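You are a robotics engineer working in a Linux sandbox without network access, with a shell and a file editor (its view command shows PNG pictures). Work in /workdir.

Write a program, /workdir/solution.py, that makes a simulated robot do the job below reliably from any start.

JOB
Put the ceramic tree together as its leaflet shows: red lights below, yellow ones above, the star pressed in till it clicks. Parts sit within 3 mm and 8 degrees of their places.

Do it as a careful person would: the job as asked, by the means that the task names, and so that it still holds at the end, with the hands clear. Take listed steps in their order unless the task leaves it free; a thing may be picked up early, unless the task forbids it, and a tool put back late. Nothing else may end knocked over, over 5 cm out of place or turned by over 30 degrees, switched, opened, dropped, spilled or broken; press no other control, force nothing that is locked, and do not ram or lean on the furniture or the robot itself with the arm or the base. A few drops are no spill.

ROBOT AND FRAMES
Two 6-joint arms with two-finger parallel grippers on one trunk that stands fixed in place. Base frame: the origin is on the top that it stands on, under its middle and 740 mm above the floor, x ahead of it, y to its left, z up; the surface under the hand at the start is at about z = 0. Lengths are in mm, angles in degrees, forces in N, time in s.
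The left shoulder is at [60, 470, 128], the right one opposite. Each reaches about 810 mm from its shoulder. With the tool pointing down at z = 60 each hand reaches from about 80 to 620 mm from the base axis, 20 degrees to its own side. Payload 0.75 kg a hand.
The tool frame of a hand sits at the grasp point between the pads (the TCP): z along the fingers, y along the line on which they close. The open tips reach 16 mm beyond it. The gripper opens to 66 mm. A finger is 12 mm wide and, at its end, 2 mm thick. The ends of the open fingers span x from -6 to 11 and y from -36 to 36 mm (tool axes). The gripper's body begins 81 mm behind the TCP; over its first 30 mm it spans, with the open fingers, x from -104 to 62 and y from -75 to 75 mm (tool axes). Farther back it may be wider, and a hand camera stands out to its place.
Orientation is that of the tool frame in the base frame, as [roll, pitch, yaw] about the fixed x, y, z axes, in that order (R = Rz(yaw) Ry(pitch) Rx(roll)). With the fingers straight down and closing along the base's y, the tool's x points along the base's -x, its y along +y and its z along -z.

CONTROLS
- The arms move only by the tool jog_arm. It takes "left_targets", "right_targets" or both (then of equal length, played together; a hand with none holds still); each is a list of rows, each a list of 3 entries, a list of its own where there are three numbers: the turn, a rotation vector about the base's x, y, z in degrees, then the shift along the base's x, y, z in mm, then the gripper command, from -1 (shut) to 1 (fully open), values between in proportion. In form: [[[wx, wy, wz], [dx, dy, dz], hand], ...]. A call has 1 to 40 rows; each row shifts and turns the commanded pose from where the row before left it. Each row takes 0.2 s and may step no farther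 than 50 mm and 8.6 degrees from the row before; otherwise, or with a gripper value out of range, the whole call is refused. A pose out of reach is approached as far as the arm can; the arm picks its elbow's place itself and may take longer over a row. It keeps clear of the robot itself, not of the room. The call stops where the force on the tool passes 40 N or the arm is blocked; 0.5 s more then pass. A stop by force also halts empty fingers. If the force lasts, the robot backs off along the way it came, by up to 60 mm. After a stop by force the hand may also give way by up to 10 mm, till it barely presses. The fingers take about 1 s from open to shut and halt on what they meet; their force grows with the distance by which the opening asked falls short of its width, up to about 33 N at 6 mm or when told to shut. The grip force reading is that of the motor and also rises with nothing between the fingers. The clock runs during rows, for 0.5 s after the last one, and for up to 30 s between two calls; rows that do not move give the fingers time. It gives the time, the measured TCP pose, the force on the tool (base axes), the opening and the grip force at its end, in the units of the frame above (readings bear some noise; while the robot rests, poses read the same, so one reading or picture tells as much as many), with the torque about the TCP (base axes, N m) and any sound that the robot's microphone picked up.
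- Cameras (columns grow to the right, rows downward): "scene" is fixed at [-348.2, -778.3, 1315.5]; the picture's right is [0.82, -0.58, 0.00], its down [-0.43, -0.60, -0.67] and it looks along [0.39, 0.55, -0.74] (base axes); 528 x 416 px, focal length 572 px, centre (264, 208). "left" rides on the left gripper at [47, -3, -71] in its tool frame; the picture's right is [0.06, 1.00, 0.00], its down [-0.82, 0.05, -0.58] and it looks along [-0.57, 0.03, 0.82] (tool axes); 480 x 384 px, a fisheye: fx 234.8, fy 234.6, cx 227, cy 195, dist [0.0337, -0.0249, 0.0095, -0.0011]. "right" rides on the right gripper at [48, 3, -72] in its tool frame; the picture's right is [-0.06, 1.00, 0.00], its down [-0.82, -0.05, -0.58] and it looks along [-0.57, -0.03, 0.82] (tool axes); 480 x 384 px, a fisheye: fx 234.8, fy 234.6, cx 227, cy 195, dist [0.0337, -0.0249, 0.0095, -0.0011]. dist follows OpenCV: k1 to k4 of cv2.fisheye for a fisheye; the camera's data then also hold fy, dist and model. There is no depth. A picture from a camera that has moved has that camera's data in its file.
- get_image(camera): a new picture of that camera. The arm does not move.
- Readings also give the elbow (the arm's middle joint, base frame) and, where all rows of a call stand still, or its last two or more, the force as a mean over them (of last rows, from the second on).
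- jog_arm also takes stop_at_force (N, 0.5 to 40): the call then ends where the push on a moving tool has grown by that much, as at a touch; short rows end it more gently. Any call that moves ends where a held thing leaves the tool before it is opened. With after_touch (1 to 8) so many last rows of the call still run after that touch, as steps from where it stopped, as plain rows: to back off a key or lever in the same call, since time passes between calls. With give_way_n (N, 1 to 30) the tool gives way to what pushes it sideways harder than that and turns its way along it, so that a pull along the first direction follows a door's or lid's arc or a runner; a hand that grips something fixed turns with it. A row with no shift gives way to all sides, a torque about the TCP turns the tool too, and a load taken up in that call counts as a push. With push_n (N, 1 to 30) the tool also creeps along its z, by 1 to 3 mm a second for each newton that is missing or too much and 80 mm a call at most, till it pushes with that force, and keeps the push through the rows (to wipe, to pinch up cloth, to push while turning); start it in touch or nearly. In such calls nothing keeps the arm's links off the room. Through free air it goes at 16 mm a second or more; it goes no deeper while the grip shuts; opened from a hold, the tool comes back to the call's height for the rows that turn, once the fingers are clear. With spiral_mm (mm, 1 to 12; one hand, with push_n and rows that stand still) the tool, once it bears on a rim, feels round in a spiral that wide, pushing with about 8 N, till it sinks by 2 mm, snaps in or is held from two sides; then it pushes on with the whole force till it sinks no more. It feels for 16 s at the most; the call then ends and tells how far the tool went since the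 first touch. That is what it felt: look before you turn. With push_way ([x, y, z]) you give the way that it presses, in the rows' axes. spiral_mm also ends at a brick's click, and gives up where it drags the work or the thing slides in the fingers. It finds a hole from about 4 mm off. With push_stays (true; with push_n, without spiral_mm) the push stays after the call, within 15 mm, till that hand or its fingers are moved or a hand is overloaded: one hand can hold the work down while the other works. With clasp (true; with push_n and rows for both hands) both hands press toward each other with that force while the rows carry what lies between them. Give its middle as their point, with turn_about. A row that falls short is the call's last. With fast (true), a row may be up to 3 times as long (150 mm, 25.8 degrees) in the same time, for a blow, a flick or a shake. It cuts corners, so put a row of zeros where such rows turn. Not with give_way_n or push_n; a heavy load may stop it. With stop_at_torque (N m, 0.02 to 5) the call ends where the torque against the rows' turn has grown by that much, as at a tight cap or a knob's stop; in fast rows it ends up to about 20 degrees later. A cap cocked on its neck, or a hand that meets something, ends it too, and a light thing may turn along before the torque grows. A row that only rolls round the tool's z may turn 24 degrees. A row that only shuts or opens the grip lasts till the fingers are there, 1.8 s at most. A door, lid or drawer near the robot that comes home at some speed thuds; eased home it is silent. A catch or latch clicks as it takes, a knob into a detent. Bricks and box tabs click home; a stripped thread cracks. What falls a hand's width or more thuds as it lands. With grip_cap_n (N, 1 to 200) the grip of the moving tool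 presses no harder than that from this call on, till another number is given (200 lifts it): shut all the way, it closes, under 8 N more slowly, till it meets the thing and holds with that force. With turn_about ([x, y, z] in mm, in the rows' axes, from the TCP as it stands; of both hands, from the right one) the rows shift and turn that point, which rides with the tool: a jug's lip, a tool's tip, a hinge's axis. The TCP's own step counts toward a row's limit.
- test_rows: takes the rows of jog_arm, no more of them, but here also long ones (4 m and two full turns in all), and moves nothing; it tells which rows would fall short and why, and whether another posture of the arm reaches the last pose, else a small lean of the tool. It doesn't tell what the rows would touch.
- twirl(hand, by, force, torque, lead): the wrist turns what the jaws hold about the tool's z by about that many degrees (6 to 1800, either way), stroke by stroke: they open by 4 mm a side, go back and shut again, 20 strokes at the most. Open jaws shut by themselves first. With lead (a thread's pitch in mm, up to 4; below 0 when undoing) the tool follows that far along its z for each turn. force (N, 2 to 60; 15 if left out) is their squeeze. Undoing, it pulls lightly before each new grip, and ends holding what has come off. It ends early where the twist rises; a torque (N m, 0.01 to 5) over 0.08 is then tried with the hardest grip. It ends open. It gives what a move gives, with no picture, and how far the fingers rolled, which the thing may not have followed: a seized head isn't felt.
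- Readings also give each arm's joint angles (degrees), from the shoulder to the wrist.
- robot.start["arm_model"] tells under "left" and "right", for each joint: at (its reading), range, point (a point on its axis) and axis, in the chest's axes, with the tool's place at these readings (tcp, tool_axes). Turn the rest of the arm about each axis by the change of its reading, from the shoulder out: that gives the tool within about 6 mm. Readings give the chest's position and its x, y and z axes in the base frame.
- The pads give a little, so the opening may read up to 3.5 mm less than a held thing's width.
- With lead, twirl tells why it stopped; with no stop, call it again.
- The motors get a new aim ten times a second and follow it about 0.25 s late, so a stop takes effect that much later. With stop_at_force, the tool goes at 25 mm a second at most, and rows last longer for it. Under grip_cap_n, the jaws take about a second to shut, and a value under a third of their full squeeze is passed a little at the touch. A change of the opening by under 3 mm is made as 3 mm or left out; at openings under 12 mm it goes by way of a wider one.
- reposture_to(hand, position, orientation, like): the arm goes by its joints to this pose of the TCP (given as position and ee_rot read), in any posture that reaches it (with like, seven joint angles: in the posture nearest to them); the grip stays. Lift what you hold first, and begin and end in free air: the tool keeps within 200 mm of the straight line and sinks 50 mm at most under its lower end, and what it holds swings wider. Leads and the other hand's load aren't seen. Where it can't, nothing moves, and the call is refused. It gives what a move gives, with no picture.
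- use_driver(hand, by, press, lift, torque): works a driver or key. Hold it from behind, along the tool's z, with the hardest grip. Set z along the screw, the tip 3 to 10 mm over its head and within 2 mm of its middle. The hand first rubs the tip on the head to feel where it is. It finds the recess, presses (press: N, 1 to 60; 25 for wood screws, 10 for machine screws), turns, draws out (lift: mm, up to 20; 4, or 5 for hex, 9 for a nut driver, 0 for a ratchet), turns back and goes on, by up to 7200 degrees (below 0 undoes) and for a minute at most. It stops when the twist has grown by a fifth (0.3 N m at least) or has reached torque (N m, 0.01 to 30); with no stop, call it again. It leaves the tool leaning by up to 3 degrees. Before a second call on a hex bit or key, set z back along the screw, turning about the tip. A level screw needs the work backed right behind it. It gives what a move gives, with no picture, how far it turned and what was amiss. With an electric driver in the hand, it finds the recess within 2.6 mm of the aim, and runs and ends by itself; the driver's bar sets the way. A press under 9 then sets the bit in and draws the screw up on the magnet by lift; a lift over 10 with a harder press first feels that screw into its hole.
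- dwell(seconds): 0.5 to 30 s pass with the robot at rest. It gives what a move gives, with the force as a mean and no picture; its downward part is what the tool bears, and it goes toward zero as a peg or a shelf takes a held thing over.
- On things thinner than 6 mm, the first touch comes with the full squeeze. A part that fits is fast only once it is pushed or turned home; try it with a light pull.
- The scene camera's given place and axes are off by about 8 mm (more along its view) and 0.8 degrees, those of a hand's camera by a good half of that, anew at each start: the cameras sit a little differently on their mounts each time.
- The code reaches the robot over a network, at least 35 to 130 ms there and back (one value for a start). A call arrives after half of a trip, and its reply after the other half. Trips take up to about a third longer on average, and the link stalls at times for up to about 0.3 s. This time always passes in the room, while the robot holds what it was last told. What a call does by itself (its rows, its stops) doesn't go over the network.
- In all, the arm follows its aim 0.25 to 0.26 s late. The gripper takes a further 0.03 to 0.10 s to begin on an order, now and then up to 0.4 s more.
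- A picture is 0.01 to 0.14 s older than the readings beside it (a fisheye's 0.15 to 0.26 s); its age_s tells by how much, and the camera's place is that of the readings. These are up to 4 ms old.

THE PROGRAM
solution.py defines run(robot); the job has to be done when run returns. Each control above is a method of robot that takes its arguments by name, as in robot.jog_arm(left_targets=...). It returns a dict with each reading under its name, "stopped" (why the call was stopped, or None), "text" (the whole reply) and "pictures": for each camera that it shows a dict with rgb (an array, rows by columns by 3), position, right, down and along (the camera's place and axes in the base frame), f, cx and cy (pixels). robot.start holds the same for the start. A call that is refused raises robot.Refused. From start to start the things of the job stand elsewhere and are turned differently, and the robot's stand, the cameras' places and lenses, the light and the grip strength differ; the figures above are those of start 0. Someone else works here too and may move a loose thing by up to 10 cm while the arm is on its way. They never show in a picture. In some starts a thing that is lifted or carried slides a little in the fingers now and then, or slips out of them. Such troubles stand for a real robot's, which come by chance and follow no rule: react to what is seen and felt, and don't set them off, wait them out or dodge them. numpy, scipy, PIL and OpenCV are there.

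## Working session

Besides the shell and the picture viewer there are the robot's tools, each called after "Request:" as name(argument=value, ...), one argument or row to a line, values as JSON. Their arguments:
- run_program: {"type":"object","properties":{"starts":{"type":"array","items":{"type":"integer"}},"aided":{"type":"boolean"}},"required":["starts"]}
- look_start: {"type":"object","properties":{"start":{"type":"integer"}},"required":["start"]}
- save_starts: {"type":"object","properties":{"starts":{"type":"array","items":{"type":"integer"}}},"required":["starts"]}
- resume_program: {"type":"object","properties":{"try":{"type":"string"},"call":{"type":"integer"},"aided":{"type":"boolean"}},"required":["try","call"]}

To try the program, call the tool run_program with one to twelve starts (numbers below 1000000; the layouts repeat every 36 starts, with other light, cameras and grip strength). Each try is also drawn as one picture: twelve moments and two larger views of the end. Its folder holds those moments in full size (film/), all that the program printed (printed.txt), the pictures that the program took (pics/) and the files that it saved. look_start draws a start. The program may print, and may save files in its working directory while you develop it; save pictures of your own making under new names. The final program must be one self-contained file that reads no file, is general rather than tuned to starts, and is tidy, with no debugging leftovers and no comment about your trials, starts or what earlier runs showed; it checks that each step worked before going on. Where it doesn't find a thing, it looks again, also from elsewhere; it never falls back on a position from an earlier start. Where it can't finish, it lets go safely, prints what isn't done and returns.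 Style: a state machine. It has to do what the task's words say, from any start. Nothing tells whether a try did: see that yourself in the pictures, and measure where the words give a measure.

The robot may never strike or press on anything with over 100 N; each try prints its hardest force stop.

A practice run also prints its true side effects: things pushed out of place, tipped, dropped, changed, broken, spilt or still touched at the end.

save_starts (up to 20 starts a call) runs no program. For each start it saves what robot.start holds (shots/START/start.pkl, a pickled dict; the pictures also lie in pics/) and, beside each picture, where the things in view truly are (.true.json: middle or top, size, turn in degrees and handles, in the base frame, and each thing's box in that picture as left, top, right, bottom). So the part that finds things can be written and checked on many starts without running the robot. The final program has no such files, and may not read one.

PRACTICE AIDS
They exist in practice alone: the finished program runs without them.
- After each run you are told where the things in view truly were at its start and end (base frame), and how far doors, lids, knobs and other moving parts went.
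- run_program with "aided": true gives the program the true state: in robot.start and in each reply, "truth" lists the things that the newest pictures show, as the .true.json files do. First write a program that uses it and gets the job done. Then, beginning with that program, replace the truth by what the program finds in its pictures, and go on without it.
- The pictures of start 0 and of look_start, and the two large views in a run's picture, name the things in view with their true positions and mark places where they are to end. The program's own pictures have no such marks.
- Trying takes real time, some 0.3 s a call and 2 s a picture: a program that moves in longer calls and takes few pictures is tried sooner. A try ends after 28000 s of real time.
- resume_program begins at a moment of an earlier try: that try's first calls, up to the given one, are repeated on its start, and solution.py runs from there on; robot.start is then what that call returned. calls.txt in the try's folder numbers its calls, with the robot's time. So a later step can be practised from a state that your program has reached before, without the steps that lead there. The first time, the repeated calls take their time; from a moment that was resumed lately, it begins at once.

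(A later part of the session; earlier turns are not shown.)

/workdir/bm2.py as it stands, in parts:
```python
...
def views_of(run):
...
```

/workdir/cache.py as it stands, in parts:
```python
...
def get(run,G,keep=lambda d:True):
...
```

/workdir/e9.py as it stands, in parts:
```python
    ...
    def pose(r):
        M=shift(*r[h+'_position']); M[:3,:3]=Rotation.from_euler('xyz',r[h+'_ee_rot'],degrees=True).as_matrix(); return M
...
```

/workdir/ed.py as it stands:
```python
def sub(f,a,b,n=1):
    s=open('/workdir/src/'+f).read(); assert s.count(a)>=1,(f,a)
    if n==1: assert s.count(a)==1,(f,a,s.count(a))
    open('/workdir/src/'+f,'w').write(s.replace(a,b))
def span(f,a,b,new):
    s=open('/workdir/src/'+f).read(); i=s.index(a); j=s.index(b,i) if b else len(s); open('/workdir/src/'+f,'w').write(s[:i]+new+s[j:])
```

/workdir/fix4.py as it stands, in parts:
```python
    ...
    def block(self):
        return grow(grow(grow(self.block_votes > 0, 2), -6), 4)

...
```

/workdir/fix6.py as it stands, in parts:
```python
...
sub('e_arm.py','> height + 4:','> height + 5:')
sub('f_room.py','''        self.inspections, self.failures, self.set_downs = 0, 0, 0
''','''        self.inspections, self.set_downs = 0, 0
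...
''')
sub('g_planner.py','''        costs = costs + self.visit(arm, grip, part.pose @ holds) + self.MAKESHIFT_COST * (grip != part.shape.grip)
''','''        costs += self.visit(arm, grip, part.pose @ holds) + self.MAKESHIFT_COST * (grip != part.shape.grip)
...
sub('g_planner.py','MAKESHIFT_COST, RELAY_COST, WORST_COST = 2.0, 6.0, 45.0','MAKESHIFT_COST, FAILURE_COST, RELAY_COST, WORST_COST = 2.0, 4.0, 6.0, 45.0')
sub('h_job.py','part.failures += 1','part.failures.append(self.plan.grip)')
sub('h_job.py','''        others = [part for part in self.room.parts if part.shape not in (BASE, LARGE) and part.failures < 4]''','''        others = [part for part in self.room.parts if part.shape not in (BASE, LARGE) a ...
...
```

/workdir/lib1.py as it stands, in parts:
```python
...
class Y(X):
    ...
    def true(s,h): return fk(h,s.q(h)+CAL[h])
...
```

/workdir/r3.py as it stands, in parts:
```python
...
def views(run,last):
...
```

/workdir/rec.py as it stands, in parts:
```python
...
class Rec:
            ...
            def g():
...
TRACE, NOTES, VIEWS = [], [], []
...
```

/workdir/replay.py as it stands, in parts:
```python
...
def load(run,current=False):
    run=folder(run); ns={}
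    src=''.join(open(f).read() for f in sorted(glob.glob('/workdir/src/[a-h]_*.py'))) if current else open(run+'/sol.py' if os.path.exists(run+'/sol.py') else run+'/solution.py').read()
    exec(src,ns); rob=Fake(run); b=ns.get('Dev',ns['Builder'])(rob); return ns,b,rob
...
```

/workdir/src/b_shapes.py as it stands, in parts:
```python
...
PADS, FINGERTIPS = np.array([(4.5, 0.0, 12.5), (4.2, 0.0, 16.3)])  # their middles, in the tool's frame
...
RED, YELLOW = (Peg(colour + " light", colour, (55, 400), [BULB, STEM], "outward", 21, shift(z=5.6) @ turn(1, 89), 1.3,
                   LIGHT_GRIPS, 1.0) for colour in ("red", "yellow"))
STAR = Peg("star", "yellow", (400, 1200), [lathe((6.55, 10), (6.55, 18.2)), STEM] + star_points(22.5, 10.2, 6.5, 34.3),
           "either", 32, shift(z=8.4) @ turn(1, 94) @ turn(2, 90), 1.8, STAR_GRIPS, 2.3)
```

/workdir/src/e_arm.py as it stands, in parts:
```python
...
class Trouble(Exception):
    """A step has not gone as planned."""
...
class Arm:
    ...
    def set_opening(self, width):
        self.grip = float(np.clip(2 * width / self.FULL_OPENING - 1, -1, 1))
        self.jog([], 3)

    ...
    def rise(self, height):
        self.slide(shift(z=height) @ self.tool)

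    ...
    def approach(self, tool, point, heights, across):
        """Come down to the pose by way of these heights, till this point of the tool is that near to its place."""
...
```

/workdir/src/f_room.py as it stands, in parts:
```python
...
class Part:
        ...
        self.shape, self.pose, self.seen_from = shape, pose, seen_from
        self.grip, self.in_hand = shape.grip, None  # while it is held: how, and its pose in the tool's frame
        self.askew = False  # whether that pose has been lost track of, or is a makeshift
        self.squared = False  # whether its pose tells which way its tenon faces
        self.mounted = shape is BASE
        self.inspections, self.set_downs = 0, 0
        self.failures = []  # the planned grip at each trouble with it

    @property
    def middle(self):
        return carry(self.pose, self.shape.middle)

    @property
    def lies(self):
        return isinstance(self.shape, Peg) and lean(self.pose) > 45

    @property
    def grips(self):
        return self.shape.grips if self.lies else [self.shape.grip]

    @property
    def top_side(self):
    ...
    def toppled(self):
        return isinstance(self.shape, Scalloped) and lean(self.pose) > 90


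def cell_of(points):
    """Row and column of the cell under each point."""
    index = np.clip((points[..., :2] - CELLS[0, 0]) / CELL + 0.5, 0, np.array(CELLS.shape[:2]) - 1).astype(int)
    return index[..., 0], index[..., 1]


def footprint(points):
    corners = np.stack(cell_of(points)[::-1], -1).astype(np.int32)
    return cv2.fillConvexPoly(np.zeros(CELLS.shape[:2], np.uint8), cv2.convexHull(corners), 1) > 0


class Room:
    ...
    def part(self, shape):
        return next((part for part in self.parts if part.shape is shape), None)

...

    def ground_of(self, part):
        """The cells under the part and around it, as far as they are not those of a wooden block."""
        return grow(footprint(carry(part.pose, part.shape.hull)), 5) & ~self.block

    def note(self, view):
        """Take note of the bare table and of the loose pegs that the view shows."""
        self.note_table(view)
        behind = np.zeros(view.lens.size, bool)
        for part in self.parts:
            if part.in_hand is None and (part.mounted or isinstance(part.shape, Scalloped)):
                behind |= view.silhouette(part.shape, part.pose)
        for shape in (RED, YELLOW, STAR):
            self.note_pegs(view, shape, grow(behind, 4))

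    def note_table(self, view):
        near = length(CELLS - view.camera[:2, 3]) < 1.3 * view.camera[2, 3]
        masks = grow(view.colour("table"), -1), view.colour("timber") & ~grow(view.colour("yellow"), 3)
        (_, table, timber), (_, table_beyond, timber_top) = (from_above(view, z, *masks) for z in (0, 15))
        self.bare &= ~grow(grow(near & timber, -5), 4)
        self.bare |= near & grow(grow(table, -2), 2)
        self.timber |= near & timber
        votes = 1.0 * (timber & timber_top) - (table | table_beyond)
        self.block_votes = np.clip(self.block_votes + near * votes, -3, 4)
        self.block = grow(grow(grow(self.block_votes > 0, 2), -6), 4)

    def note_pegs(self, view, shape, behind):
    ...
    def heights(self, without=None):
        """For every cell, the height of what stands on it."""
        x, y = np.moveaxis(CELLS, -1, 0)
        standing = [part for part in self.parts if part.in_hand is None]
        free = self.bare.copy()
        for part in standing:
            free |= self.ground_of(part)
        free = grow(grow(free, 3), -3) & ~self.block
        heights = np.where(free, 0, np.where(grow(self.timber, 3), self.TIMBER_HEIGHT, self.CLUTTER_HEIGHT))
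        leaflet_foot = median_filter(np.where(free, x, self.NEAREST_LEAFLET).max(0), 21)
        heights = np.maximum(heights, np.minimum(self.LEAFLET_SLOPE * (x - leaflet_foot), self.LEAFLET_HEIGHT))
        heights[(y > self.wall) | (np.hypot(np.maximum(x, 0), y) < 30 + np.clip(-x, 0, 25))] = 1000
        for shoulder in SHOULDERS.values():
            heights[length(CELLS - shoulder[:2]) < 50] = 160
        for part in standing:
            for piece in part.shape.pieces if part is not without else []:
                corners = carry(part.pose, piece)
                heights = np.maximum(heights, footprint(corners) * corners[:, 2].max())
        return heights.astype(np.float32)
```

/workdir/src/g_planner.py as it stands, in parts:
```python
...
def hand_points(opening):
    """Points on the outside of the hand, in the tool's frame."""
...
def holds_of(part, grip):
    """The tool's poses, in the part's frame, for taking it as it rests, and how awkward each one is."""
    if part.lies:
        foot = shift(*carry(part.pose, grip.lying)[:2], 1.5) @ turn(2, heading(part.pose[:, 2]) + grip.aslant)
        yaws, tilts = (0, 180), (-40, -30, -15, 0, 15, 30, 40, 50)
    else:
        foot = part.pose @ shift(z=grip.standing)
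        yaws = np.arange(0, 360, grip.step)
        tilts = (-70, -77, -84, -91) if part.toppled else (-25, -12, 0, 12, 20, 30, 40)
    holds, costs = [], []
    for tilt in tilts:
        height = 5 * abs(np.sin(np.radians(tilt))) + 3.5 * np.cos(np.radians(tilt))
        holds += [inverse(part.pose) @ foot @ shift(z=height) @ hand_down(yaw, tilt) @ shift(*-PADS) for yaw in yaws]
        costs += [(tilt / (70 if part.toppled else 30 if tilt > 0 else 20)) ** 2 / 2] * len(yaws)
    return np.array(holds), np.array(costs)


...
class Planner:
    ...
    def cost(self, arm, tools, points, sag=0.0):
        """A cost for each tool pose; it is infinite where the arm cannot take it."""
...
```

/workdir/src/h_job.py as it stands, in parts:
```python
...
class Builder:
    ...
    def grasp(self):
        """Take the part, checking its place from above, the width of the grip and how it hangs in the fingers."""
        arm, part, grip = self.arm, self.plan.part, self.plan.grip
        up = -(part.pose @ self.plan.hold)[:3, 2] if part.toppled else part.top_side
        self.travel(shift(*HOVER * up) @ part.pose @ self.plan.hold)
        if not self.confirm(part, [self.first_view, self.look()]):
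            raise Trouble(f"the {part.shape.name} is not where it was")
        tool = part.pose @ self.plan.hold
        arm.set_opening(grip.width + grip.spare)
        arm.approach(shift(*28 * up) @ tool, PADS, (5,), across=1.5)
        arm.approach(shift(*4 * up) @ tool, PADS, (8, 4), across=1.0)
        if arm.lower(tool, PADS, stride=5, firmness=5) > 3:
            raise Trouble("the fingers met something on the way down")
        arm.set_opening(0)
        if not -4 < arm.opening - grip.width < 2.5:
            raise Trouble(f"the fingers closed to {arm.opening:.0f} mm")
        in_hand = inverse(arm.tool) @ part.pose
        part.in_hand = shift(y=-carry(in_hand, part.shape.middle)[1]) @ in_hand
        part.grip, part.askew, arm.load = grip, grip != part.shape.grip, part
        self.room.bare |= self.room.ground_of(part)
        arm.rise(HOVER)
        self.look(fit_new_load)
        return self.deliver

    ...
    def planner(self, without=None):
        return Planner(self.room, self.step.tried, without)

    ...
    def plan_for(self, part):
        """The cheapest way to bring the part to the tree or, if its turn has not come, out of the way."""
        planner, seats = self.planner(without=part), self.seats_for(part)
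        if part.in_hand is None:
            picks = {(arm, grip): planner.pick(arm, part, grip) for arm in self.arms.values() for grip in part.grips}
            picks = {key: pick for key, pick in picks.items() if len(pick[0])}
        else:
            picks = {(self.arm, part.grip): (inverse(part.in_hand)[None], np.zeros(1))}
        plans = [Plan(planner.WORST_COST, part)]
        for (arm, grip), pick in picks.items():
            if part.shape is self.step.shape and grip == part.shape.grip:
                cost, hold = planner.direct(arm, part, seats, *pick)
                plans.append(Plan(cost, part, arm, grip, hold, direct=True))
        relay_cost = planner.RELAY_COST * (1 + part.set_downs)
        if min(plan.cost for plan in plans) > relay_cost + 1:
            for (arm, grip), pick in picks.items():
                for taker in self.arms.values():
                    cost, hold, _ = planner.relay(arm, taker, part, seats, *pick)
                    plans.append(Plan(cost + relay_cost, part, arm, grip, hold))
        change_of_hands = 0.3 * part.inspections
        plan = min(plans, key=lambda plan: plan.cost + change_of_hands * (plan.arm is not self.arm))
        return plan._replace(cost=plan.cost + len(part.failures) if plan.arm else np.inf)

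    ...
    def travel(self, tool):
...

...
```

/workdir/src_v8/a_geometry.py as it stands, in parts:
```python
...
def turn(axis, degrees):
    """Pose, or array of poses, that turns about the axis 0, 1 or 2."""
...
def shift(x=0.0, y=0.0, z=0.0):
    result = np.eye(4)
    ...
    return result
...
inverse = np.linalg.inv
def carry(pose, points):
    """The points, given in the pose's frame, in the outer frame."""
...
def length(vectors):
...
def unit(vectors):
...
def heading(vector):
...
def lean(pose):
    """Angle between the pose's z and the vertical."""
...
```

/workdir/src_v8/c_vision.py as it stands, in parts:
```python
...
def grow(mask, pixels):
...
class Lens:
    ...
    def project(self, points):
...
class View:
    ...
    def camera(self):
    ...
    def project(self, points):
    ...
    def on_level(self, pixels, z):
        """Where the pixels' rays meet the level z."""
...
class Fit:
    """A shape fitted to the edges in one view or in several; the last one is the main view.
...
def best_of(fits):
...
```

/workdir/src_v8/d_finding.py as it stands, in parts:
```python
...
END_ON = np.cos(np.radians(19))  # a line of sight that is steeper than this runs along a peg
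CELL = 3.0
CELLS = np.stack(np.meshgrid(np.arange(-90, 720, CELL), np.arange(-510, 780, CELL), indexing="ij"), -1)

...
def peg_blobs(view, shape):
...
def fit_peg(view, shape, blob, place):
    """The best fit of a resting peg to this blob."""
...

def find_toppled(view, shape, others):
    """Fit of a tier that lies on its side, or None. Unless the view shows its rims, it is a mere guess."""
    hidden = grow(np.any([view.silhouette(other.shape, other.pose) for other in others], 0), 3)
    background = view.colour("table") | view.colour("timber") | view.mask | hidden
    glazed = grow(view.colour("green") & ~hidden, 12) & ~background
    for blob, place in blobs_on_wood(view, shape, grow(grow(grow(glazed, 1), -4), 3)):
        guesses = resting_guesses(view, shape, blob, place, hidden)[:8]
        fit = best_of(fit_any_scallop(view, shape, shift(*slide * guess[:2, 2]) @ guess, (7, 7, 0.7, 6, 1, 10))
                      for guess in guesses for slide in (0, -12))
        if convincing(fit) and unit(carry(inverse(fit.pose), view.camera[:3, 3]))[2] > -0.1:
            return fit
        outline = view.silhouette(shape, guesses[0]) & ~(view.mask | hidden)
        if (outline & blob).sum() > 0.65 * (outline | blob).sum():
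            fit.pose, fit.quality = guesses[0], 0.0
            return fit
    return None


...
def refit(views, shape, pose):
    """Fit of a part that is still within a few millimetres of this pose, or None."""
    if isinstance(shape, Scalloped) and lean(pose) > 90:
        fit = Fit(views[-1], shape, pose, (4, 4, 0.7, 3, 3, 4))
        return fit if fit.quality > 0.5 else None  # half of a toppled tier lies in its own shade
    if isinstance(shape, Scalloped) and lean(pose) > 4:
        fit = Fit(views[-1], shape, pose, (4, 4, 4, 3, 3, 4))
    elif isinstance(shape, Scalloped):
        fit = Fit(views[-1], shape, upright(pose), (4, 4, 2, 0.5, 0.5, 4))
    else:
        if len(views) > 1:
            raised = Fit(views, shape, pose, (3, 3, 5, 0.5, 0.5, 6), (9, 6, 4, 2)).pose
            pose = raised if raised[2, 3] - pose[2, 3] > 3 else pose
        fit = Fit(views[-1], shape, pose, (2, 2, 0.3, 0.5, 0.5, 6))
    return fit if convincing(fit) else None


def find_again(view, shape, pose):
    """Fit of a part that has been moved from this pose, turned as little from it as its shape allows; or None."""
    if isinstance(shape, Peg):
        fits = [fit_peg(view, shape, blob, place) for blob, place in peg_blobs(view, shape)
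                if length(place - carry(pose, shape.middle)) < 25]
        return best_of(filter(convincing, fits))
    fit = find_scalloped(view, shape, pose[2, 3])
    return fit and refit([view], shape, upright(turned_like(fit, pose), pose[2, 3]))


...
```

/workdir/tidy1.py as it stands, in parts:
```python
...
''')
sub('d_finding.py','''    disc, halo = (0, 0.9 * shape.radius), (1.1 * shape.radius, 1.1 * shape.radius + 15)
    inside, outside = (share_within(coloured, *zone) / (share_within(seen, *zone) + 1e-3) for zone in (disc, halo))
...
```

View /workdir/tmp/b.png

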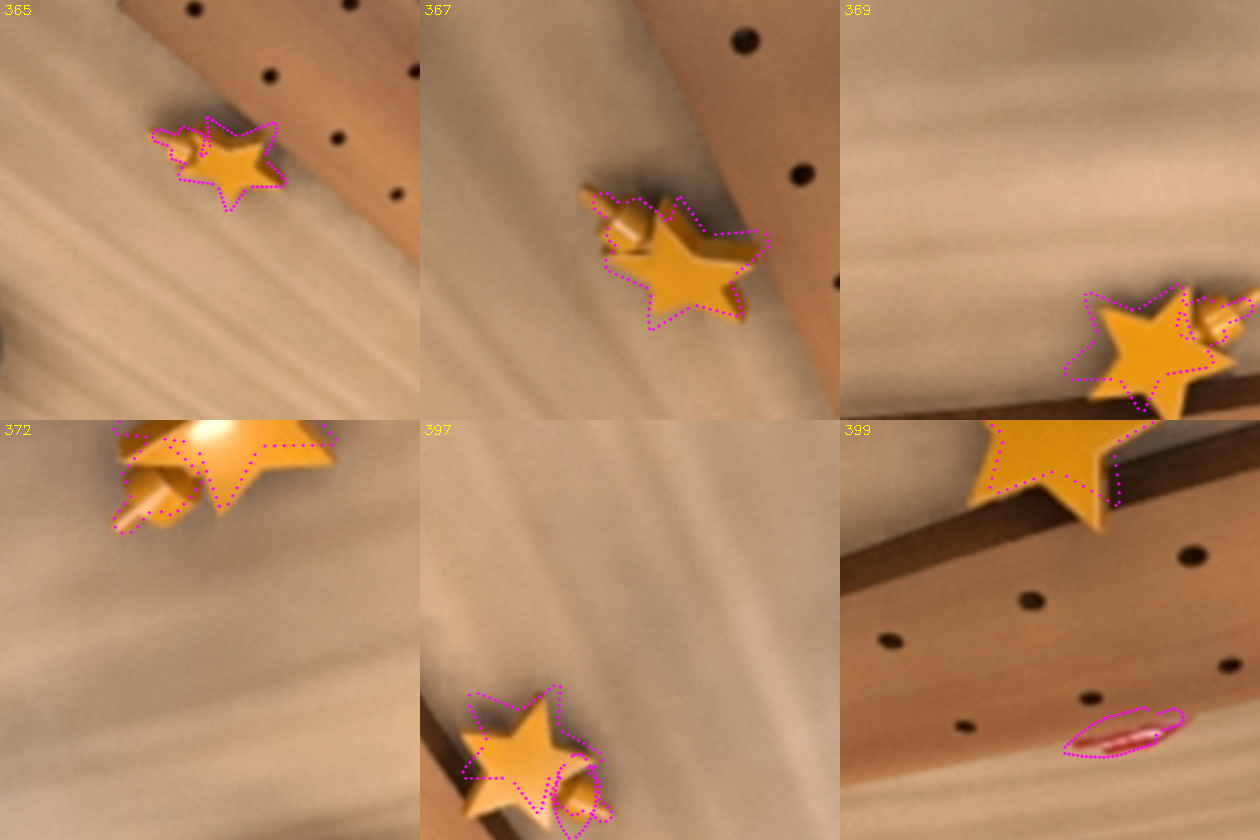

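```bash
cd /workdir; export OMP_NUM_THREADS=1 OPENBLAS_NUM_THREADS=1; cp -r src src_v9; cat > fix7.py <<'E'
from ed import *
sub('d_finding.py','''def find_toppled(view''','''def fit_propped(views, shape, pose):
    """Fit of a peg that lies on something, wholly or with one side, or None; the first view has it at this pose."""
    axes, pixel = turn(2, heading(pose[:, 2])), views[0].project(carry(pose, [shape.middle]))
    slack, fits = (4, 4, 4, 10 if shape is STAR else 0.1, 10, 8), []
    for roll in (-25, 0, 25) if shape is STAR else (0,):
        for pitch in (-22, 0, 22):
            tilted = axes @ turn(0, roll) @ turn(1, pitch) @ shape.lying
            middle = carry(tilted, shape.middle)
            height = middle[2] - carry(tilted, shape.hull)[:, 2].min() + (0 if roll or pitch else BLOCK_HEIGHT)
            guess = shift(*views[0].on_level(pixel[0], height) - middle) @ tilted
            fits.append(Fit(views, shape, guess, slack, (9, 6, 4, 3, 2, 2), axes=axes))
    return best_of(fit for fit in fits if fit.quality > 0.72 and carry(fit.pose, shape.middle)[2] > PROPPED)


def find_toppled(view''')
sub('d_finding.py','''CELL = 3.0
''','''BLOCK_HEIGHT, PROPPED = 16.0, 8.5  # a lying peg whose middle is higher than the second rests on something
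CELL = 3.0
''')
E
python3 fix7.py; cat > pp1.py <<'E'
from cache import *
import time
G={'NOTES':[]}; exec(''.join(open(f).read() for f in sorted(glob.glob('src/[a-h]_*.py'))),G); globals().update({k:G[k] for k in 'STAR carry fit_peg peg_blobs fit_propped length lean heading Fit'.split()})
for run,lo,hi in (('040_start212',365,470),('040_start213',348,440),('040_start214',280,445)):
    prev=None
    for v in get(run,G,lambda d:lo<=d['call']<=hi and not d['load']):
        ts=[t for t in v.truth or [] if t['name']=='star']
        if not ts: continue
        c=np.array(ts[0]['centre']); B=[(b,p) for b,p in peg_blobs(v,STAR) if length(p-c)<30]
        if not B: print(run,v.call,v.by,'no blob',length(v.camera[:3,3]-c).round()); continue
        f=fit_peg(v,STAR,*B[0]); t0=time.time(); g=fit_propped([v],STAR,f.pose); t0=time.time()-t0
        d=lambda g: g and f'q{g.quality:.2f} {carry(g.pose,(0,0,28.4))-c} head {heading(g.pose[:,2]):.0f} n {g.pose[:3,1]}'
        print(run[-3:],v.call,v.by,f'd{length(v.camera[:3,3]-c):.0f} flat q{f.quality:.2f} head {heading(f.pose[:,2]):.0f} | prop',d(g),f'{t0:.1f}s')
E
python3 pp1.py
```

```text
212 365 search d266 flat q0.51 head -72 | prop q0.97 [-8.99  1.81 -1.13] head -67 n [-0.41 -0.07  0.91] 0.2s
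212 367 locate d179 flat q0.45 head -84 | prop q0.93 [-9.14  1.24 -1.85] head -67 n [-0.39 -0.07  0.92] 0.2s
212 369 locate d202 flat q0.65 head -60 | prop q0.79 [-8.55  2.33 -1.18] head -66 n [-0.59 -0.15  0.8 ] 0.2s
212 372 grasp d129 flat q0.47 head -68 | prop q0.97 [-9.53  2.63 -1.82] head -66 n [-0.4  -0.07  0.91] 0.2s
212 376 locate d162 flat q0.41 head -64 | prop q0.96 [-9.98  2.15 -2.17] head -66 n [-0.39 -0.06  0.92] 0.2s
212 378 locate d209 flat q0.50 head -68 | prop q0.96 [-9.01  2.52 -0.4 ] head -66 n [-0.42 -0.06  0.91] 0.2s
212 381 locate d217 flat q0.65 head -62 | prop q0.85 [-8.55  2.36 -1.46] head -65 n [-0.33 -0.08  0.94] 0.2s
212 384 locate d269 flat q0.50 head 151 | prop None 0.2s
212 386 locate d267 flat q0.49 head -79 | prop q0.98 [-9.91  1.85 -1.44] head -64 n [-0.39 -0.02  0.92] 0.2s
040_start212 388 search no blob 376.0
212 390 search d471 flat q0.57 head -81 | prop q0.88 [-7.42  3.76  1.32] head -71 n [-0.42 -0.08  0.9 ] 0.2s
212 392 locate d168 flat q0.46 head -81 | prop q0.99 [-9.45  1.81 -1.46] head -66 n [-0.4  -0.06  0.91] 0.2s
212 394 locate d211 flat q0.50 head -68 | prop q0.91 [-8.48  0.98 -2.48] head -66 n [-0.41 -0.04  0.91] 0.2s
212 397 locate d209 flat q0.55 head 155 | prop None 0.2s
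212 399 grasp d132 flat q0.56 head -64 | prop None 0.2s
212 403 locate d169 flat q0.64 head -56 | prop q0.78 [-8.24  3.47 -2.56] head -65 n [-0.22  0.01  0.98] 0.2s
212 405 locate d212 flat q0.50 head -69 | prop q0.95 [-7.74  0.61 -3.01] head -66 n [-0.42 -0.04  0.91] 0.2s
212 407 locate d217 flat q0.49 head -81 | prop q0.97 [-9.64  1.36 -1.88] head -66 n [-0.39 -0.05  0.92] 0.2s
212 409 locate d234 flat q0.43 head -82 | prop q0.97 [-10.39   2.04  -1.37] head -66 n [-0.37 -0.05  0.93] 0.2s
212 412 locate d297 flat q0.59 head 150 | prop q0.81 [-3.26  1.33  5.96] head 147 n [-0.   -0.56  0.83] 0.2s
212 414 search d366 flat q0.56 head 132 | prop q0.72 [-0.44 -7.9  -0.13] head 149 n [-0.37 -0.05  0.93] 0.2s
040_start212 417 locate no blob 168.0
212 420 locate d186 flat q0.51 head -74 | prop q0.95 [-9.16  1.12 -2.69] head -66 n [-0.4  -0.06  0.92] 0.2s
212 422 locate d240 flat q0.49 head 154 | prop None 0.2s
212 425 locate d236 flat q0.39 head -78 | prop q0.94 [-9.83  1.94 -1.65] head -68 n [-0.39 -0.06  0.92] 0.2s
212 427 locate d264 flat q0.60 head -66 | prop q0.92 [-8.93  2.16 -1.5 ] head -66 n [-0.42 -0.04  0.91] 0.2s
212 429 search d264 flat q0.44 head -132 | prop q0.75 [-4.22  1.04 -0.92] head -134 n [-0.42 -0.06  0.91] 0.2s
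212 431 locate d169 flat q0.44 head -81 | prop q0.96 [-9.49  1.83 -1.43] head -66 n [-0.4  -0.06  0.92] 0.2s
212 433 locate d210 flat q0.59 head -79 | prop q0.94 [-7.82  0.89 -2.86] head -66 n [-0.42 -0.03  0.91] 0.2s
212 436 locate d212 flat q0.51 head 156 | prop None 0.2s
212 438 grasp d131 flat q0.55 head -61 | prop q0.82 [-8.6   2.08 -1.6 ] head -65 n [-0.34 -0.11  0.93] 0.2s
212 442 locate d171 flat q0.64 head -56 | prop q0.83 [-8.32  3.46 -2.35] head -65 n [-0.28 -0.03  0.96] 0.2s
212 444 locate d212 flat q0.56 head -80 | prop q0.94 [-8.11  0.4  -3.  ] head -66 n [-0.41 -0.03  0.91] 0.2s
212 446 locate d214 flat q0.47 head -80 | prop q0.99 [-9.61  1.79 -1.74] head -66 n [-0.4  -0.06  0.92] 0.2s
212 448 locate d231 flat q0.44 head -91 | prop q0.84 [-6.8   2.18  0.61] head -65 n [-0.46 -0.09  0.88] 0.2s
212 451 locate d298 flat q0.59 head 150 | prop None 0.2s
212 453 search d404 flat q0.60 head 122 | prop q0.90 [-7.73  0.8   3.93] head 107 n [0.42 0.67 0.61] 0.2s
040_start212 455 locate no blob 173.0
212 458 locate d188 flat q0.45 head -79 | prop q0.92 [-9.    1.67 -1.5 ] head -66 n [-0.39 -0.06  0.92] 0.2s
212 460 locate d240 flat q0.54 head 134 | prop None 0.2s
212 463 locate d237 flat q0.38 head 124 | prop None 0.2s
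212 465 locate d265 flat q0.60 head -66 | prop q0.91 [-9.11  2.1  -0.99] head -66 n [-0.39 -0.03  0.92] 0.2s
212 467 search d226 flat q0.45 head -69 | prop q0.92 [-9.93  2.71 -2.38] head -66 n [-0.41 -0.06  0.91] 0.2s
212 469 locate d177 flat q0.43 head -83 | prop q0.89 [-9.42  0.69 -2.66] head -67 n [-0.39 -0.06  0.92] 0.2s
213 348 search d440 flat q0.49 head -102 | prop q0.97 [4.89 2.1  1.32] head -106 n [0.39 0.   0.92] 0.2s
213 351 locate d165 flat q0.44 head -92 | prop q0.97 [ 4.26 -2.59 -0.56] head -106 n [0.38 0.01 0.93] 0.2s
213 353 locate d208 flat q0.63 head -109 | prop q0.90 [ 4.51 -1.26  1.33] head -106 n [ 0.36 -0.01  0.93] 0.2s
213 356 locate d215 flat q0.55 head -111 | prop q0.80 [ 3.62 -1.92 -1.33] head -106 n [0.36 0.01 0.93] 0.2s
040_start213 358 locate no blob 254.0
213 360 locate d257 flat q0.51 head -110 | prop q1.00 [ 4.15 -1.81 -0.37] head -106 n [ 0.38 -0.    0.92] 0.2s
213 362 locate d203 flat q0.42 head -109 | prop q1.00 [ 3.88 -2.27 -0.45] head -106 n [0.39 0.   0.92] 0.2s
213 364 locate d168 flat q0.64 head -105 | prop q0.88 [ 3.85 -2.22 -0.59] head -106 n [0.37 0.   0.93] 0.2s
040_start213 366 locate no blob 211.0
213 369 locate d286 flat q0.55 head -34 | prop None 0.2s
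040_start213 371 locate no blob 268.0
213 375 search d331 flat q0.67 head 42 | prop q0.78 [ -0.82 -12.25   0.54] head 41 n [0.27 0.02 0.96] 0.2s
213 378 locate d166 flat q0.42 head -92 | prop q0.96 [ 4.38 -2.32 -0.52] head -106 n [0.38 0.01 0.93] 0.2s
213 380 locate d207 flat q0.62 head -110 | prop q0.92 [ 4.03 -1.28  1.34] head -106 n [ 0.39 -0.01  0.92] 0.2s
213 383 locate d216 flat q0.54 head -116 | prop q0.83 [ 3.52 -2.08 -1.33] head -106 n [0.38 0.01 0.92] 0.2s
040_start213 385 locate no blob 254.0
213 387 locate d257 flat q0.54 head -110 | prop q1.00 [ 4.34 -1.51 -1.01] head -106 n [ 0.39 -0.    0.92] 0.2s
213 389 locate d204 flat q0.44 head -109 | prop q1.00 [ 3.7  -2.03 -0.58] head -106 n [0.39 0.01 0.92] 0.2s
213 391 locate d169 flat q0.69 head -106 | prop q0.87 [ 3.83 -2.12 -0.05] head -106 n [0.4  0.03 0.91] 0.2s
040_start213 393 locate no blob 209.0
213 396 locate d288 flat q0.58 head -48 | prop None 0.2s
040_start213 398 locate no blob 270.0
213 402 search d265 flat q0.60 head -105 | prop q0.87 [ 6.05 -1.09  0.27] head -107 n [ 0.38 -0.04  0.92] 0.2s
213 405 locate d166 flat q0.41 head -98 | prop q0.97 [ 4.49 -2.3  -0.9 ] head -106 n [0.38 0.01 0.93] 0.2s
213 407 locate d208 flat q0.60 head -104 | prop q0.90 [5.46 1.24 4.57] head -107 n [ 0.36 -0.07  0.93] 0.2s
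213 410 locate d214 flat q0.56 head -117 | prop q0.78 [ 3.33 -1.84 -1.44] head -106 n [0.37 0.01 0.93] 0.2s
040_start213 412 locate no blob 254.0
213 414 locate d257 flat q0.50 head -111 | prop q1.00 [ 3.96 -2.   -0.3 ] head -106 n [ 0.38 -0.01  0.92] 0.2s
213 416 locate d203 flat q0.43 head 115 | prop None 0.2s
213 418 locate d169 flat q0.77 head -106 | prop q0.92 [ 4.09 -2.05 -0.41] head -106 n [0.36 0.04 0.93] 0.2s
040_start213 420 locate no blob 208.0
213 423 locate d288 flat q0.54 head -40 | prop None 0.2s
040_start213 425 locate no blob 270.0
213 429 search d281 flat q0.61 head -104 | prop q0.96 [ 4.78 -3.22 -1.86] head -106 n [0.37 0.   0.93] 0.2s
213 432 locate d166 flat q0.44 head -98 | prop q0.99 [ 4.63 -2.26 -1.11] head -106 n [0.38 0.01 0.93] 0.2s
213 434 locate d207 flat q0.62 head -105 | prop q0.93 [ 3.88 -2.88 -0.87] head -106 n [0.37 0.02 0.93] 0.2s
213 437 locate d217 flat q0.57 head -116 | prop q0.79 [ 3.08 -1.41 -1.71] head -106 n [0.37 0.01 0.93] 0.2s
040_start213 439 locate no blob 253.0
040_start214 295 check no blob 376.0
214 297 locate d171 flat q0.96 head 175 | prop None 0.2s
214 299 grasp d150 flat q0.99 head 175 | prop None 0.2s
040_start214 322 search no blob 321.0
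040_start214 324 search no blob 409.0
040_start214 326 search no blob 506.0
040_start214 328 search no blob 608.0
214 330 search d401 flat q0.89 head -91 | prop q0.88 [-0.37  6.31  5.02] head -91 n [ 0.02 -0.07  1.  ] 0.2s
214 332 locate d179 flat q0.91 head -91 | prop None 0.2s
214 335 grasp d141 flat q0.82 head -91 | prop None 0.2s
214 375 locate d172 flat q0.93 head 60 | prop None 0.2s
214 377 grasp d144 flat q0.90 head 60 | prop None 0.2s
214 399 search d361 flat q0.98 head 82 | prop q0.96 [2.61 5.34 6.85] head 82 n [0.02 0.02 1.  ] 0.2s
214 402 locate d172 flat q0.87 head 81 | prop None 0.2s
214 405 grasp d135 flat q0.84 head 81 | prop None 0.2s
214 444 locate d171 flat q0.90 head -60 | prop None 0.2s
```

```bash
cd /workdir; export OMP_NUM_THREADS=1 OPENBLAS_NUM_THREADS=1; python3 - <<'E'
import pickle,glob,os,collections,numpy as np,json
for run in sorted(glob.glob('runs/*/rec.pkl')):
    try: st,log=pickle.load(open(run,'rb'))
    except Exception as e: continue
    C=collections.Counter(); blk=None
    for n,k,r in log:
        if n=='get_image' and isinstance(r,dict):
            for t in r.get('truth') or []:
                if t['name']=='peg block': blk=t
                if t['name'] in('red peg light','yellow peg light','star'):
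                    z=t['centre'][2]
                    if z<66 and not (z in(6,19)): C[t['name'][:4],tuple(t['centre']),t['tilt']]+=1
    C={k:v for k,v in C.items() if v>3}
    if C: print(run[5:17],C, blk and blk['centre'])
E
grep -n "raised" src_v*/d_*.py | head
```

```text
020_start22/ {('yell', (218.0, -123.0, 25.0), 0): 63} [199.0, -131.0, 8.0]
025_start20/ {('star', (293.0, 231.0, 11.0), 82): 46} [240.0, 125.0, 8.0]
029_start31/ {('star', (-52.0, 347.0, 4.0), 90): 54} [290.0, 75.0, 8.0]
029_start32/ {('yell', (303.0, -283.0, 8.0), 112): 41} [240.0, -75.0, 8.0]
036_start130 {('yell', (218.0, -123.0, 25.0), 0): 50} [198.0, -129.0, 8.0]
040_start212 {('star', (182.0, -42.0, 11.0), 83): 65} [240.0, -75.0, 8.0]
040_start213 {('star', (299.0, -70.0, 10.0), 83): 137} [234.0, -122.0, 8.0]
040_start215 {('star', (349.0, -130.0, 10.0), 83): 10} [290.0, -125.0, 8.0]
src_v1/d_finding.py:152:            raised = Fit(views, shape, pose, (3, 3, 5, 0.5, 0.5, 6), (9, 6, 4, 2)).pose
src_v1/d_finding.py:153:            pose = raised if raised[2, 3] - pose[2, 3] > 3 else pose
src_v2/d_finding.py:152:            raised = Fit(views, shape, pose, (3, 3, 5, 0.5, 0.5, 6), (9, 6, 4, 2)).pose
src_v2/d_finding.py:153:            pose = raised if raised[2, 3] - pose[2, 3] > 3 else pose
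src_v3/d_finding.py:149:            raised = Fit(views, shape, pose, (3, 3, 5, 0.5, 0.5, 6), (9, 6, 4, 2)).pose
src_v3/d_finding.py:150:            pose = raised if raised[2, 3] - pose[2, 3] > 3 else pose
src_v4/d_finding.py:149:            raised = Fit(views, shape, pose, (3, 3, 5, 0.5, 0.5, 6), (9, 6, 4, 2)).pose
src_v4/d_finding.py:150:            pose = raised if raised[2, 3] - pose[2, 3] > 3 else pose
src_v5/d_finding.py:150:            raised = Fit(views, shape, pose, (3, 3, 5, 0.5, 0.5, 6), (9, 6, 4, 2)).pose
src_v5/d_finding.py:151:            pose = raised if raised[2, 3] - pose[2, 3] > 3 else pose
```

```bash
cd /workdir; export OMP_NUM_THREADS=1 OPENBLAS_NUM_THREADS=1; cat > fix8.py <<'E'
from ed import *
sub('d_finding.py','if fit.quality > 0.72 and carry(fit.pose, shape.middle)[2] > PROPPED)','if fit.quality > 0.83 and carry(fit.pose, shape.middle)[2] > PROPPED)')
sub('d_finding.py','''        fit = Fit(views[-1], shape, pose, (2, 2, 0.3, 0.5, 0.5, 6))
''','''        fit = Fit(views[-1], shape, pose, (2, 2, 0.3, 0.5, 0.5, 6))
        if len(views) > 1 and lean(pose) > 45 and fit.quality < 0.75:
            fit = fit_propped(views, shape, pose) or fit
''')
sub('d_finding.py','''        return best_of(filter(convincing, fits))
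''','''        propped = (fit_propped([view], shape, fit.pose) for fit in fits if lean(fit.pose) > 45)
        return best_of(filter(convincing, fits)) or best_of(filter(None, propped))
''')
sub('f_room.py','''    @property
    def grips(self):''','''    @property
    def propped(self):
        return self.lies and self.middle[2] > PROPPED

    @property
    def grips(self):''')
sub('f_room.py','''        return isinstance(self.shape, Scalloped) and lean(self.pose) > 90
''','''        return isinstance(self.shape, Scalloped) and lean(self.pose) > 90

    def mountable_by(self, grip):
        return grip == self.shape.grip and not self.propped
''')
span('f_room.py','    def ground_of(','    def note(self','''    def ground_of(self, part):
        """The cells under the part and around it, less those of a wooden block that it is next to."""
        ground = grow(footprint(carry(part.pose, part.shape.hull)), 5)
        return ground if grow(self.block, -2)[cell_of(part.middle)] else ground & ~self.block

''')
sub('f_room.py','''        self.block = grow(grow(grow(self.block_votes > 0, 2), -6), 4)
''','''        count, patches = cv2.connectedComponents(grow(grow(grow(self.block_votes > 0, 2), -6), 4).astype(np.uint8))
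        self.block = np.zeros_like(near)
        for patch in range(1, count):
            self.block |= footprint(CELLS[patches == patch])
''')
sub('f_room.py','''        free = self.bare.copy()
''','''        free = self.bare & ~self.block
''')
sub('f_room.py','''        free = grow(grow(free, 3), -3) & ~self.block
        heights = np.where(free, 0, np.where(grow(self.timber, 3), self.TIMBER_HEIGHT, self.CLUTTER_HEIGHT))
''','''        free = grow(grow(free, 3), -3)
        heights = np.select([free, self.block, grow(self.timber, 3)], [0, BLOCK_HEIGHT, self.TIMBER_HEIGHT],
                            self.CLUTTER_HEIGHT)
''')
sub('g_planner.py','''        foot = shift(*carry(part.pose, grip.lying)[:2], 1.5) @ turn(2, heading(part.pose[:, 2]) + grip.aslant)
''','''        pads = carry(part.shape.lying, grip.lying)
        foot = part.pose @ inverse(part.shape.lying) @ shift(*pads[:2], 1.5 + part.propped) @ turn(2, grip.aslant)
''')
sub('h_job.py','grip, grip != part.shape.grip, part','grip, not part.mountable_by(grip), part')
sub('h_job.py','if part.shape is self.step.shape and grip == part.shape.grip:','if part.shape is self.step.shape and part.mountable_by(grip):')
E
python3 fix8.py; ./mk.sh; cat > bm3.py <<'E'
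from bm2 import *
k=int(sys.argv[1]); tiles=[]
for run in [r for r in sorted(os.listdir('runs')) if r[:3] in('034','035','036','037')][k::2]:
    n=0; T=[]; snaps=[]
    for b,view,v,truth,SH in views_of(run):
        b.room.note_table(view); n+=1; T+=[t for t in truth or [] if t['name']=='peg block']
        if n in(10,45): snaps.append(b.room.block.copy())
        if n>=45: break
    if not T: print(run,'no block',[s.sum() for s in snaps]); continue
    t=T[0]; true=footprint(carry(shift(*t['centre'])@turn(2,t['yaw']),[(i*100,j*36,0) for i in(-1,1) for j in(-1,1)]))
    out=[]
    for s in snaps:
        o=s&~grow(true,4); out.append(f'cover {(s&true).sum()/true.sum():.2f} outside {o.sum()} {CELLS[o].mean(0).round() if o.any() else ""}')
    print(run,t['centre'],' | '.join(out),flush=True)
E
python3 bm3.py 0 > tmp/bm0.txt 2>&1 & python3 bm3.py 1 > tmp/bm1.txt 2>&1; wait; sort tmp/bm0.txt tmp/bm1.txt
```

```text
034_start108 [290.0, -25.0, 8.0] cover 0.89 outside 550 [ 430. -275.] | cover 0.90 outside 550 [ 430. -275.]
034_start109 [290.0, -25.0, 8.0] cover 0.85 outside 519 [ 431. -282.] | cover 0.85 outside 656 [ 399. -278.]
034_start110 [290.0, 25.0, 8.0] cover 0.89 outside 647 [ 381. -224.] | cover 0.90 outside 649 [ 381. -224.]
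034_start111 [290.0, -125.0, 8.0] cover 0.90 outside 892 [ 385. -373.] | cover 0.92 outside 877 [ 385. -374.]
034_start112 [240.0, -75.0, 8.0] cover 0.94 outside 755 [ 341. -326.] | cover 0.94 outside 755 [ 341. -326.]
034_start113 [190.0, -125.0, 8.0] cover 0.93 outside 840 [ 279. -373.] | cover 0.93 outside 840 [ 279. -373.]
034_start114 [240.0, 25.0, 8.0] cover 0.90 outside 439 [ 354. -218.] | cover 0.93 outside 439 [ 354. -218.]
034_start115 [290.0, -75.0, 8.0] cover 0.90 outside 452 [ 444. -318.] | cover 0.93 outside 365 [ 453. -323.]
034_start116 [290.0, -75.0, 8.0] cover 0.93 outside 447 [ 426. -327.] | cover 0.94 outside 447 [ 426. -327.]
035_start117 [290.0, -125.0, 8.0] cover 0.92 outside 872 [ 383. -376.] | cover 0.92 outside 872 [ 383. -376.]
035_start118 [240.0, -75.0, 8.0] cover 0.94 outside 688 [ 343. -325.] | cover 0.96 outside 688 [ 343. -325.]
035_start119 [290.0, 25.0, 8.0] cover 0.88 outside 716 [ 392. -228.] | cover 0.88 outside 716 [ 392. -228.]
035_start120 [290.0, -25.0, 8.0] cover 0.89 outside 550 [ 440. -276.] | cover 0.91 outside 550 [ 440. -276.]
035_start121 [290.0, -25.0, 8.0] cover 0.93 outside 706 [ 401. -272.] | cover 0.94 outside 706 [ 401. -272.]
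035_start122 [290.0, -125.0, 8.0] cover 0.93 outside 894 [ 388. -373.] | cover 0.94 outside 894 [ 388. -373.]
035_start123 [290.0, 25.0, 8.0] cover 0.93 outside 515 [ 438. -221.] | cover 0.93 outside 515 [ 438. -221.]
035_start124 [290.0, -25.0, 8.0] cover 0.93 outside 473 [ 440. -276.] | cover 0.94 outside 474 [ 440. -276.]
035_start125 [290.0, 25.0, 8.0] cover 0.93 outside 608 [ 392. -219.] | cover 0.93 outside 608 [ 392. -219.]
036_start126 [290.0, 75.0, 8.0] cover 0.93 outside 800 [ 395. -172.] | cover 0.94 outside 800 [ 395. -172.]
036_start127 [285.0, -111.0, 8.0] cover 0.92 outside 829 [ 380. -377.] | cover 0.93 outside 808 [ 378. -378.]
036_start128 [240.0, 125.0, 8.0] cover 0.93 outside 509 [ 325. -124.] | cover 0.93 outside 585 [ 328. -128.]
036_start129 [290.0, -75.0, 8.0] cover 0.88 outside 596 [ 410. -320.] | cover 0.89 outside 591 [ 409. -320.]
036_start130 [199.0, -131.0, 8.0] cover 0.86 outside 757 [ 286. -374.] | cover 0.86 outside 757 [ 286. -374.]
036_start131 [290.0, -125.0, 8.0] cover 0.85 outside 764 [ 355. -379.] | cover 0.85 outside 764 [ 355. -379.]
036_start132 [290.0, -125.0, 8.0] cover 0.93 outside 782 [ 376. -376.] | cover 0.94 outside 796 [ 385. -378.]
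036_start133 [240.0, 25.0, 8.0] cover 0.90 outside 453 [ 346. -224.] | cover 0.94 outside 450 [ 346. -224.]
036_start134 [290.0, -125.0, 8.0] cover 0.93 outside 903 [ 381. -376.] | cover 0.94 outside 878 [ 382. -377.]
037_start135 [299.0, -102.0, 8.0] cover 0.94 outside 804 [ 386. -371.] | cover 0.96 outside 850 [ 385. -372.]
037_start136 [290.0, -75.0, 8.0] cover 0.95 outside 400 [ 437. -322.] | cover 0.95 outside 400 [ 437. -322.]
037_start137 [290.0, 25.0, 8.0] cover 0.91 outside 691 [ 385. -224.] | cover 0.89 outside 691 [ 385. -224.]
037_start138 [290.0, -25.0, 8.0] cover 0.92 outside 478 [ 427. -272.] | cover 0.95 outside 478 [ 427. -272.]
037_start139 [290.0, 75.0, 8.0] cover 0.92 outside 618 [ 396. -173.] | cover 0.93 outside 618 [ 396. -173.]
037_start140 [240.0, -75.0, 8.0] cover 0.87 outside 533 [ 359. -323.] | cover 0.86 outside 394 [ 390. -330.]
037_start141 [234.0, -122.0, 8.0] cover 0.89 outside 811 [ 337. -328.] | cover 0.91 outside 811 [ 337. -328.]
037_start142 [290.0, -125.0, 8.0] cover 0.88 outside 651 [ 360. -372.] | cover 0.89 outside 651 [ 360. -372.]
037_start143 [290.0, -125.0, 8.0] cover 0.94 outside 841 [ 380. -375.] | cover 0.94 outside 841 [ 380. -375.]
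```

```bash
cd /workdir; export OMP_NUM_THREADS=1 OPENBLAS_NUM_THREADS=1; python3 - <<'E'
from ed import *
sub('f_room.py','''        heights = np.select([free, self.block, grow(self.timber, 3)], [0, BLOCK_HEIGHT, self.TIMBER_HEIGHT],
                            self.CLUTTER_HEIGHT)
''','''        heights = np.where(free, 0, np.where(grow(self.timber, 3), self.TIMBER_HEIGHT, self.CLUTTER_HEIGHT))
''')
E
cat > x6.py <<'E'


class Dev(Builder):
    """drops a light and the star on or close to the block, and leaves most lights out"""
    MOST_TROUBLES = 8
    def __init__(s, robot):
        super().__init__(robot); s.rng = np.random.default_rng(int(abs(robot.start['left_position'][0]) * 10)); s.todo = {RED: ['top', 'side'], STAR: ['top', 'side']}
        s.steps = [st for i, st in enumerate(s.steps) if st.socket is None or i in (1, 11)]; s.step = s.steps[0]; s.dropped = None
    def plan_for(s, part):
        plan = super().plan_for(part)
        return plan._replace(cost=plan.cost + 100) if s.dropped is not None and part.shape is RED and (not part.lies or length(part.middle - s.dropped) > 110 and not part.set_downs) else plan
    def deliver(s):
        arm = s.arm; load = arm.load
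        if s.todo.get(load.shape) and load.shape is s.step.shape and not load.askew:
            how = s.todo[load.shape].pop(0); P = s.planner(); s.step.troubles = 0
            t = [t for n, k, r in s.robot.log if isinstance(r, dict) for t in r.get('truth') or [] if t['name'] == 'peg block'][-1]
            B = shift(*t['centre'][:2]) @ turn(2, t['yaw']); wob = s.rng.uniform(-15, 15) if how == 'side' else s.rng.uniform(0, 180)
            if load.shape is STAR:
                rest = shift(z=18) @ shift(*-carry(STAR.lying, (0, 0, 34.3))[:2]) @ STAR.lying; gap = 36 + 17
            elif load.lies:
                rest = shift(-20, 0, 18) @ RED.lying; gap = 36 + 7.5; wob = wob / 2
            else:
                rest = shift(-12, 0, 20) @ turn(1, 30); gap = 36 + 7.5; wob = 0
            if how == 'top': gap = 3
            poses = np.array([B @ shift(u, side * gap) @ turn(2, yaw + wob) @ rest for u in range(-50, 51, 20) for side in (-1, 1) for yaw in (0, 180)])
            tools = poses @ inverse(load.in_hand); c = P.cost(arm, shift(z=8) @ tools, hand_points(arm.opening + 10)) + s.rng.uniform(0, 3, len(tools))
            if how == 'side': c += 20 * (P.clearance[cell_of(poses[:, :3, 3] + 25 * unit((poses[:, :3, 3] - B[:3, 3]) @ B[:3, 1:2] * B[:3, 1]))] < 15)
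            tool = tools[c.argmin()]; s.travel(shift(z=40) @ tool); arm.approach(tool, PADS, (8, 4), 1.0); s.dropped = poses[c.argmin()][:3, 3]
            arm.set_opening(load.shape.grip.width + 8); arm.rise(40); arm.set_opening(0)
            raise Trouble(f'dev drop {how} cost {c.min():.1f} at {s.dropped.round()}')
        return super().deliver()
    def inspect(s):
        try: return super().inspect()
        finally:
            p = s.plan.part
            if p.lies: NOTES.append(f'[landed {p.middle.round()} head {heading(p.pose[:, 2]):.0f} grip {s.plan.grip and s.plan.grip.aslant} {s.plan.cost:.0f} {"" if p in s.room.parts else "LOST"}]')
E
./mk.sh x6.py
```

```text
(no output)
```

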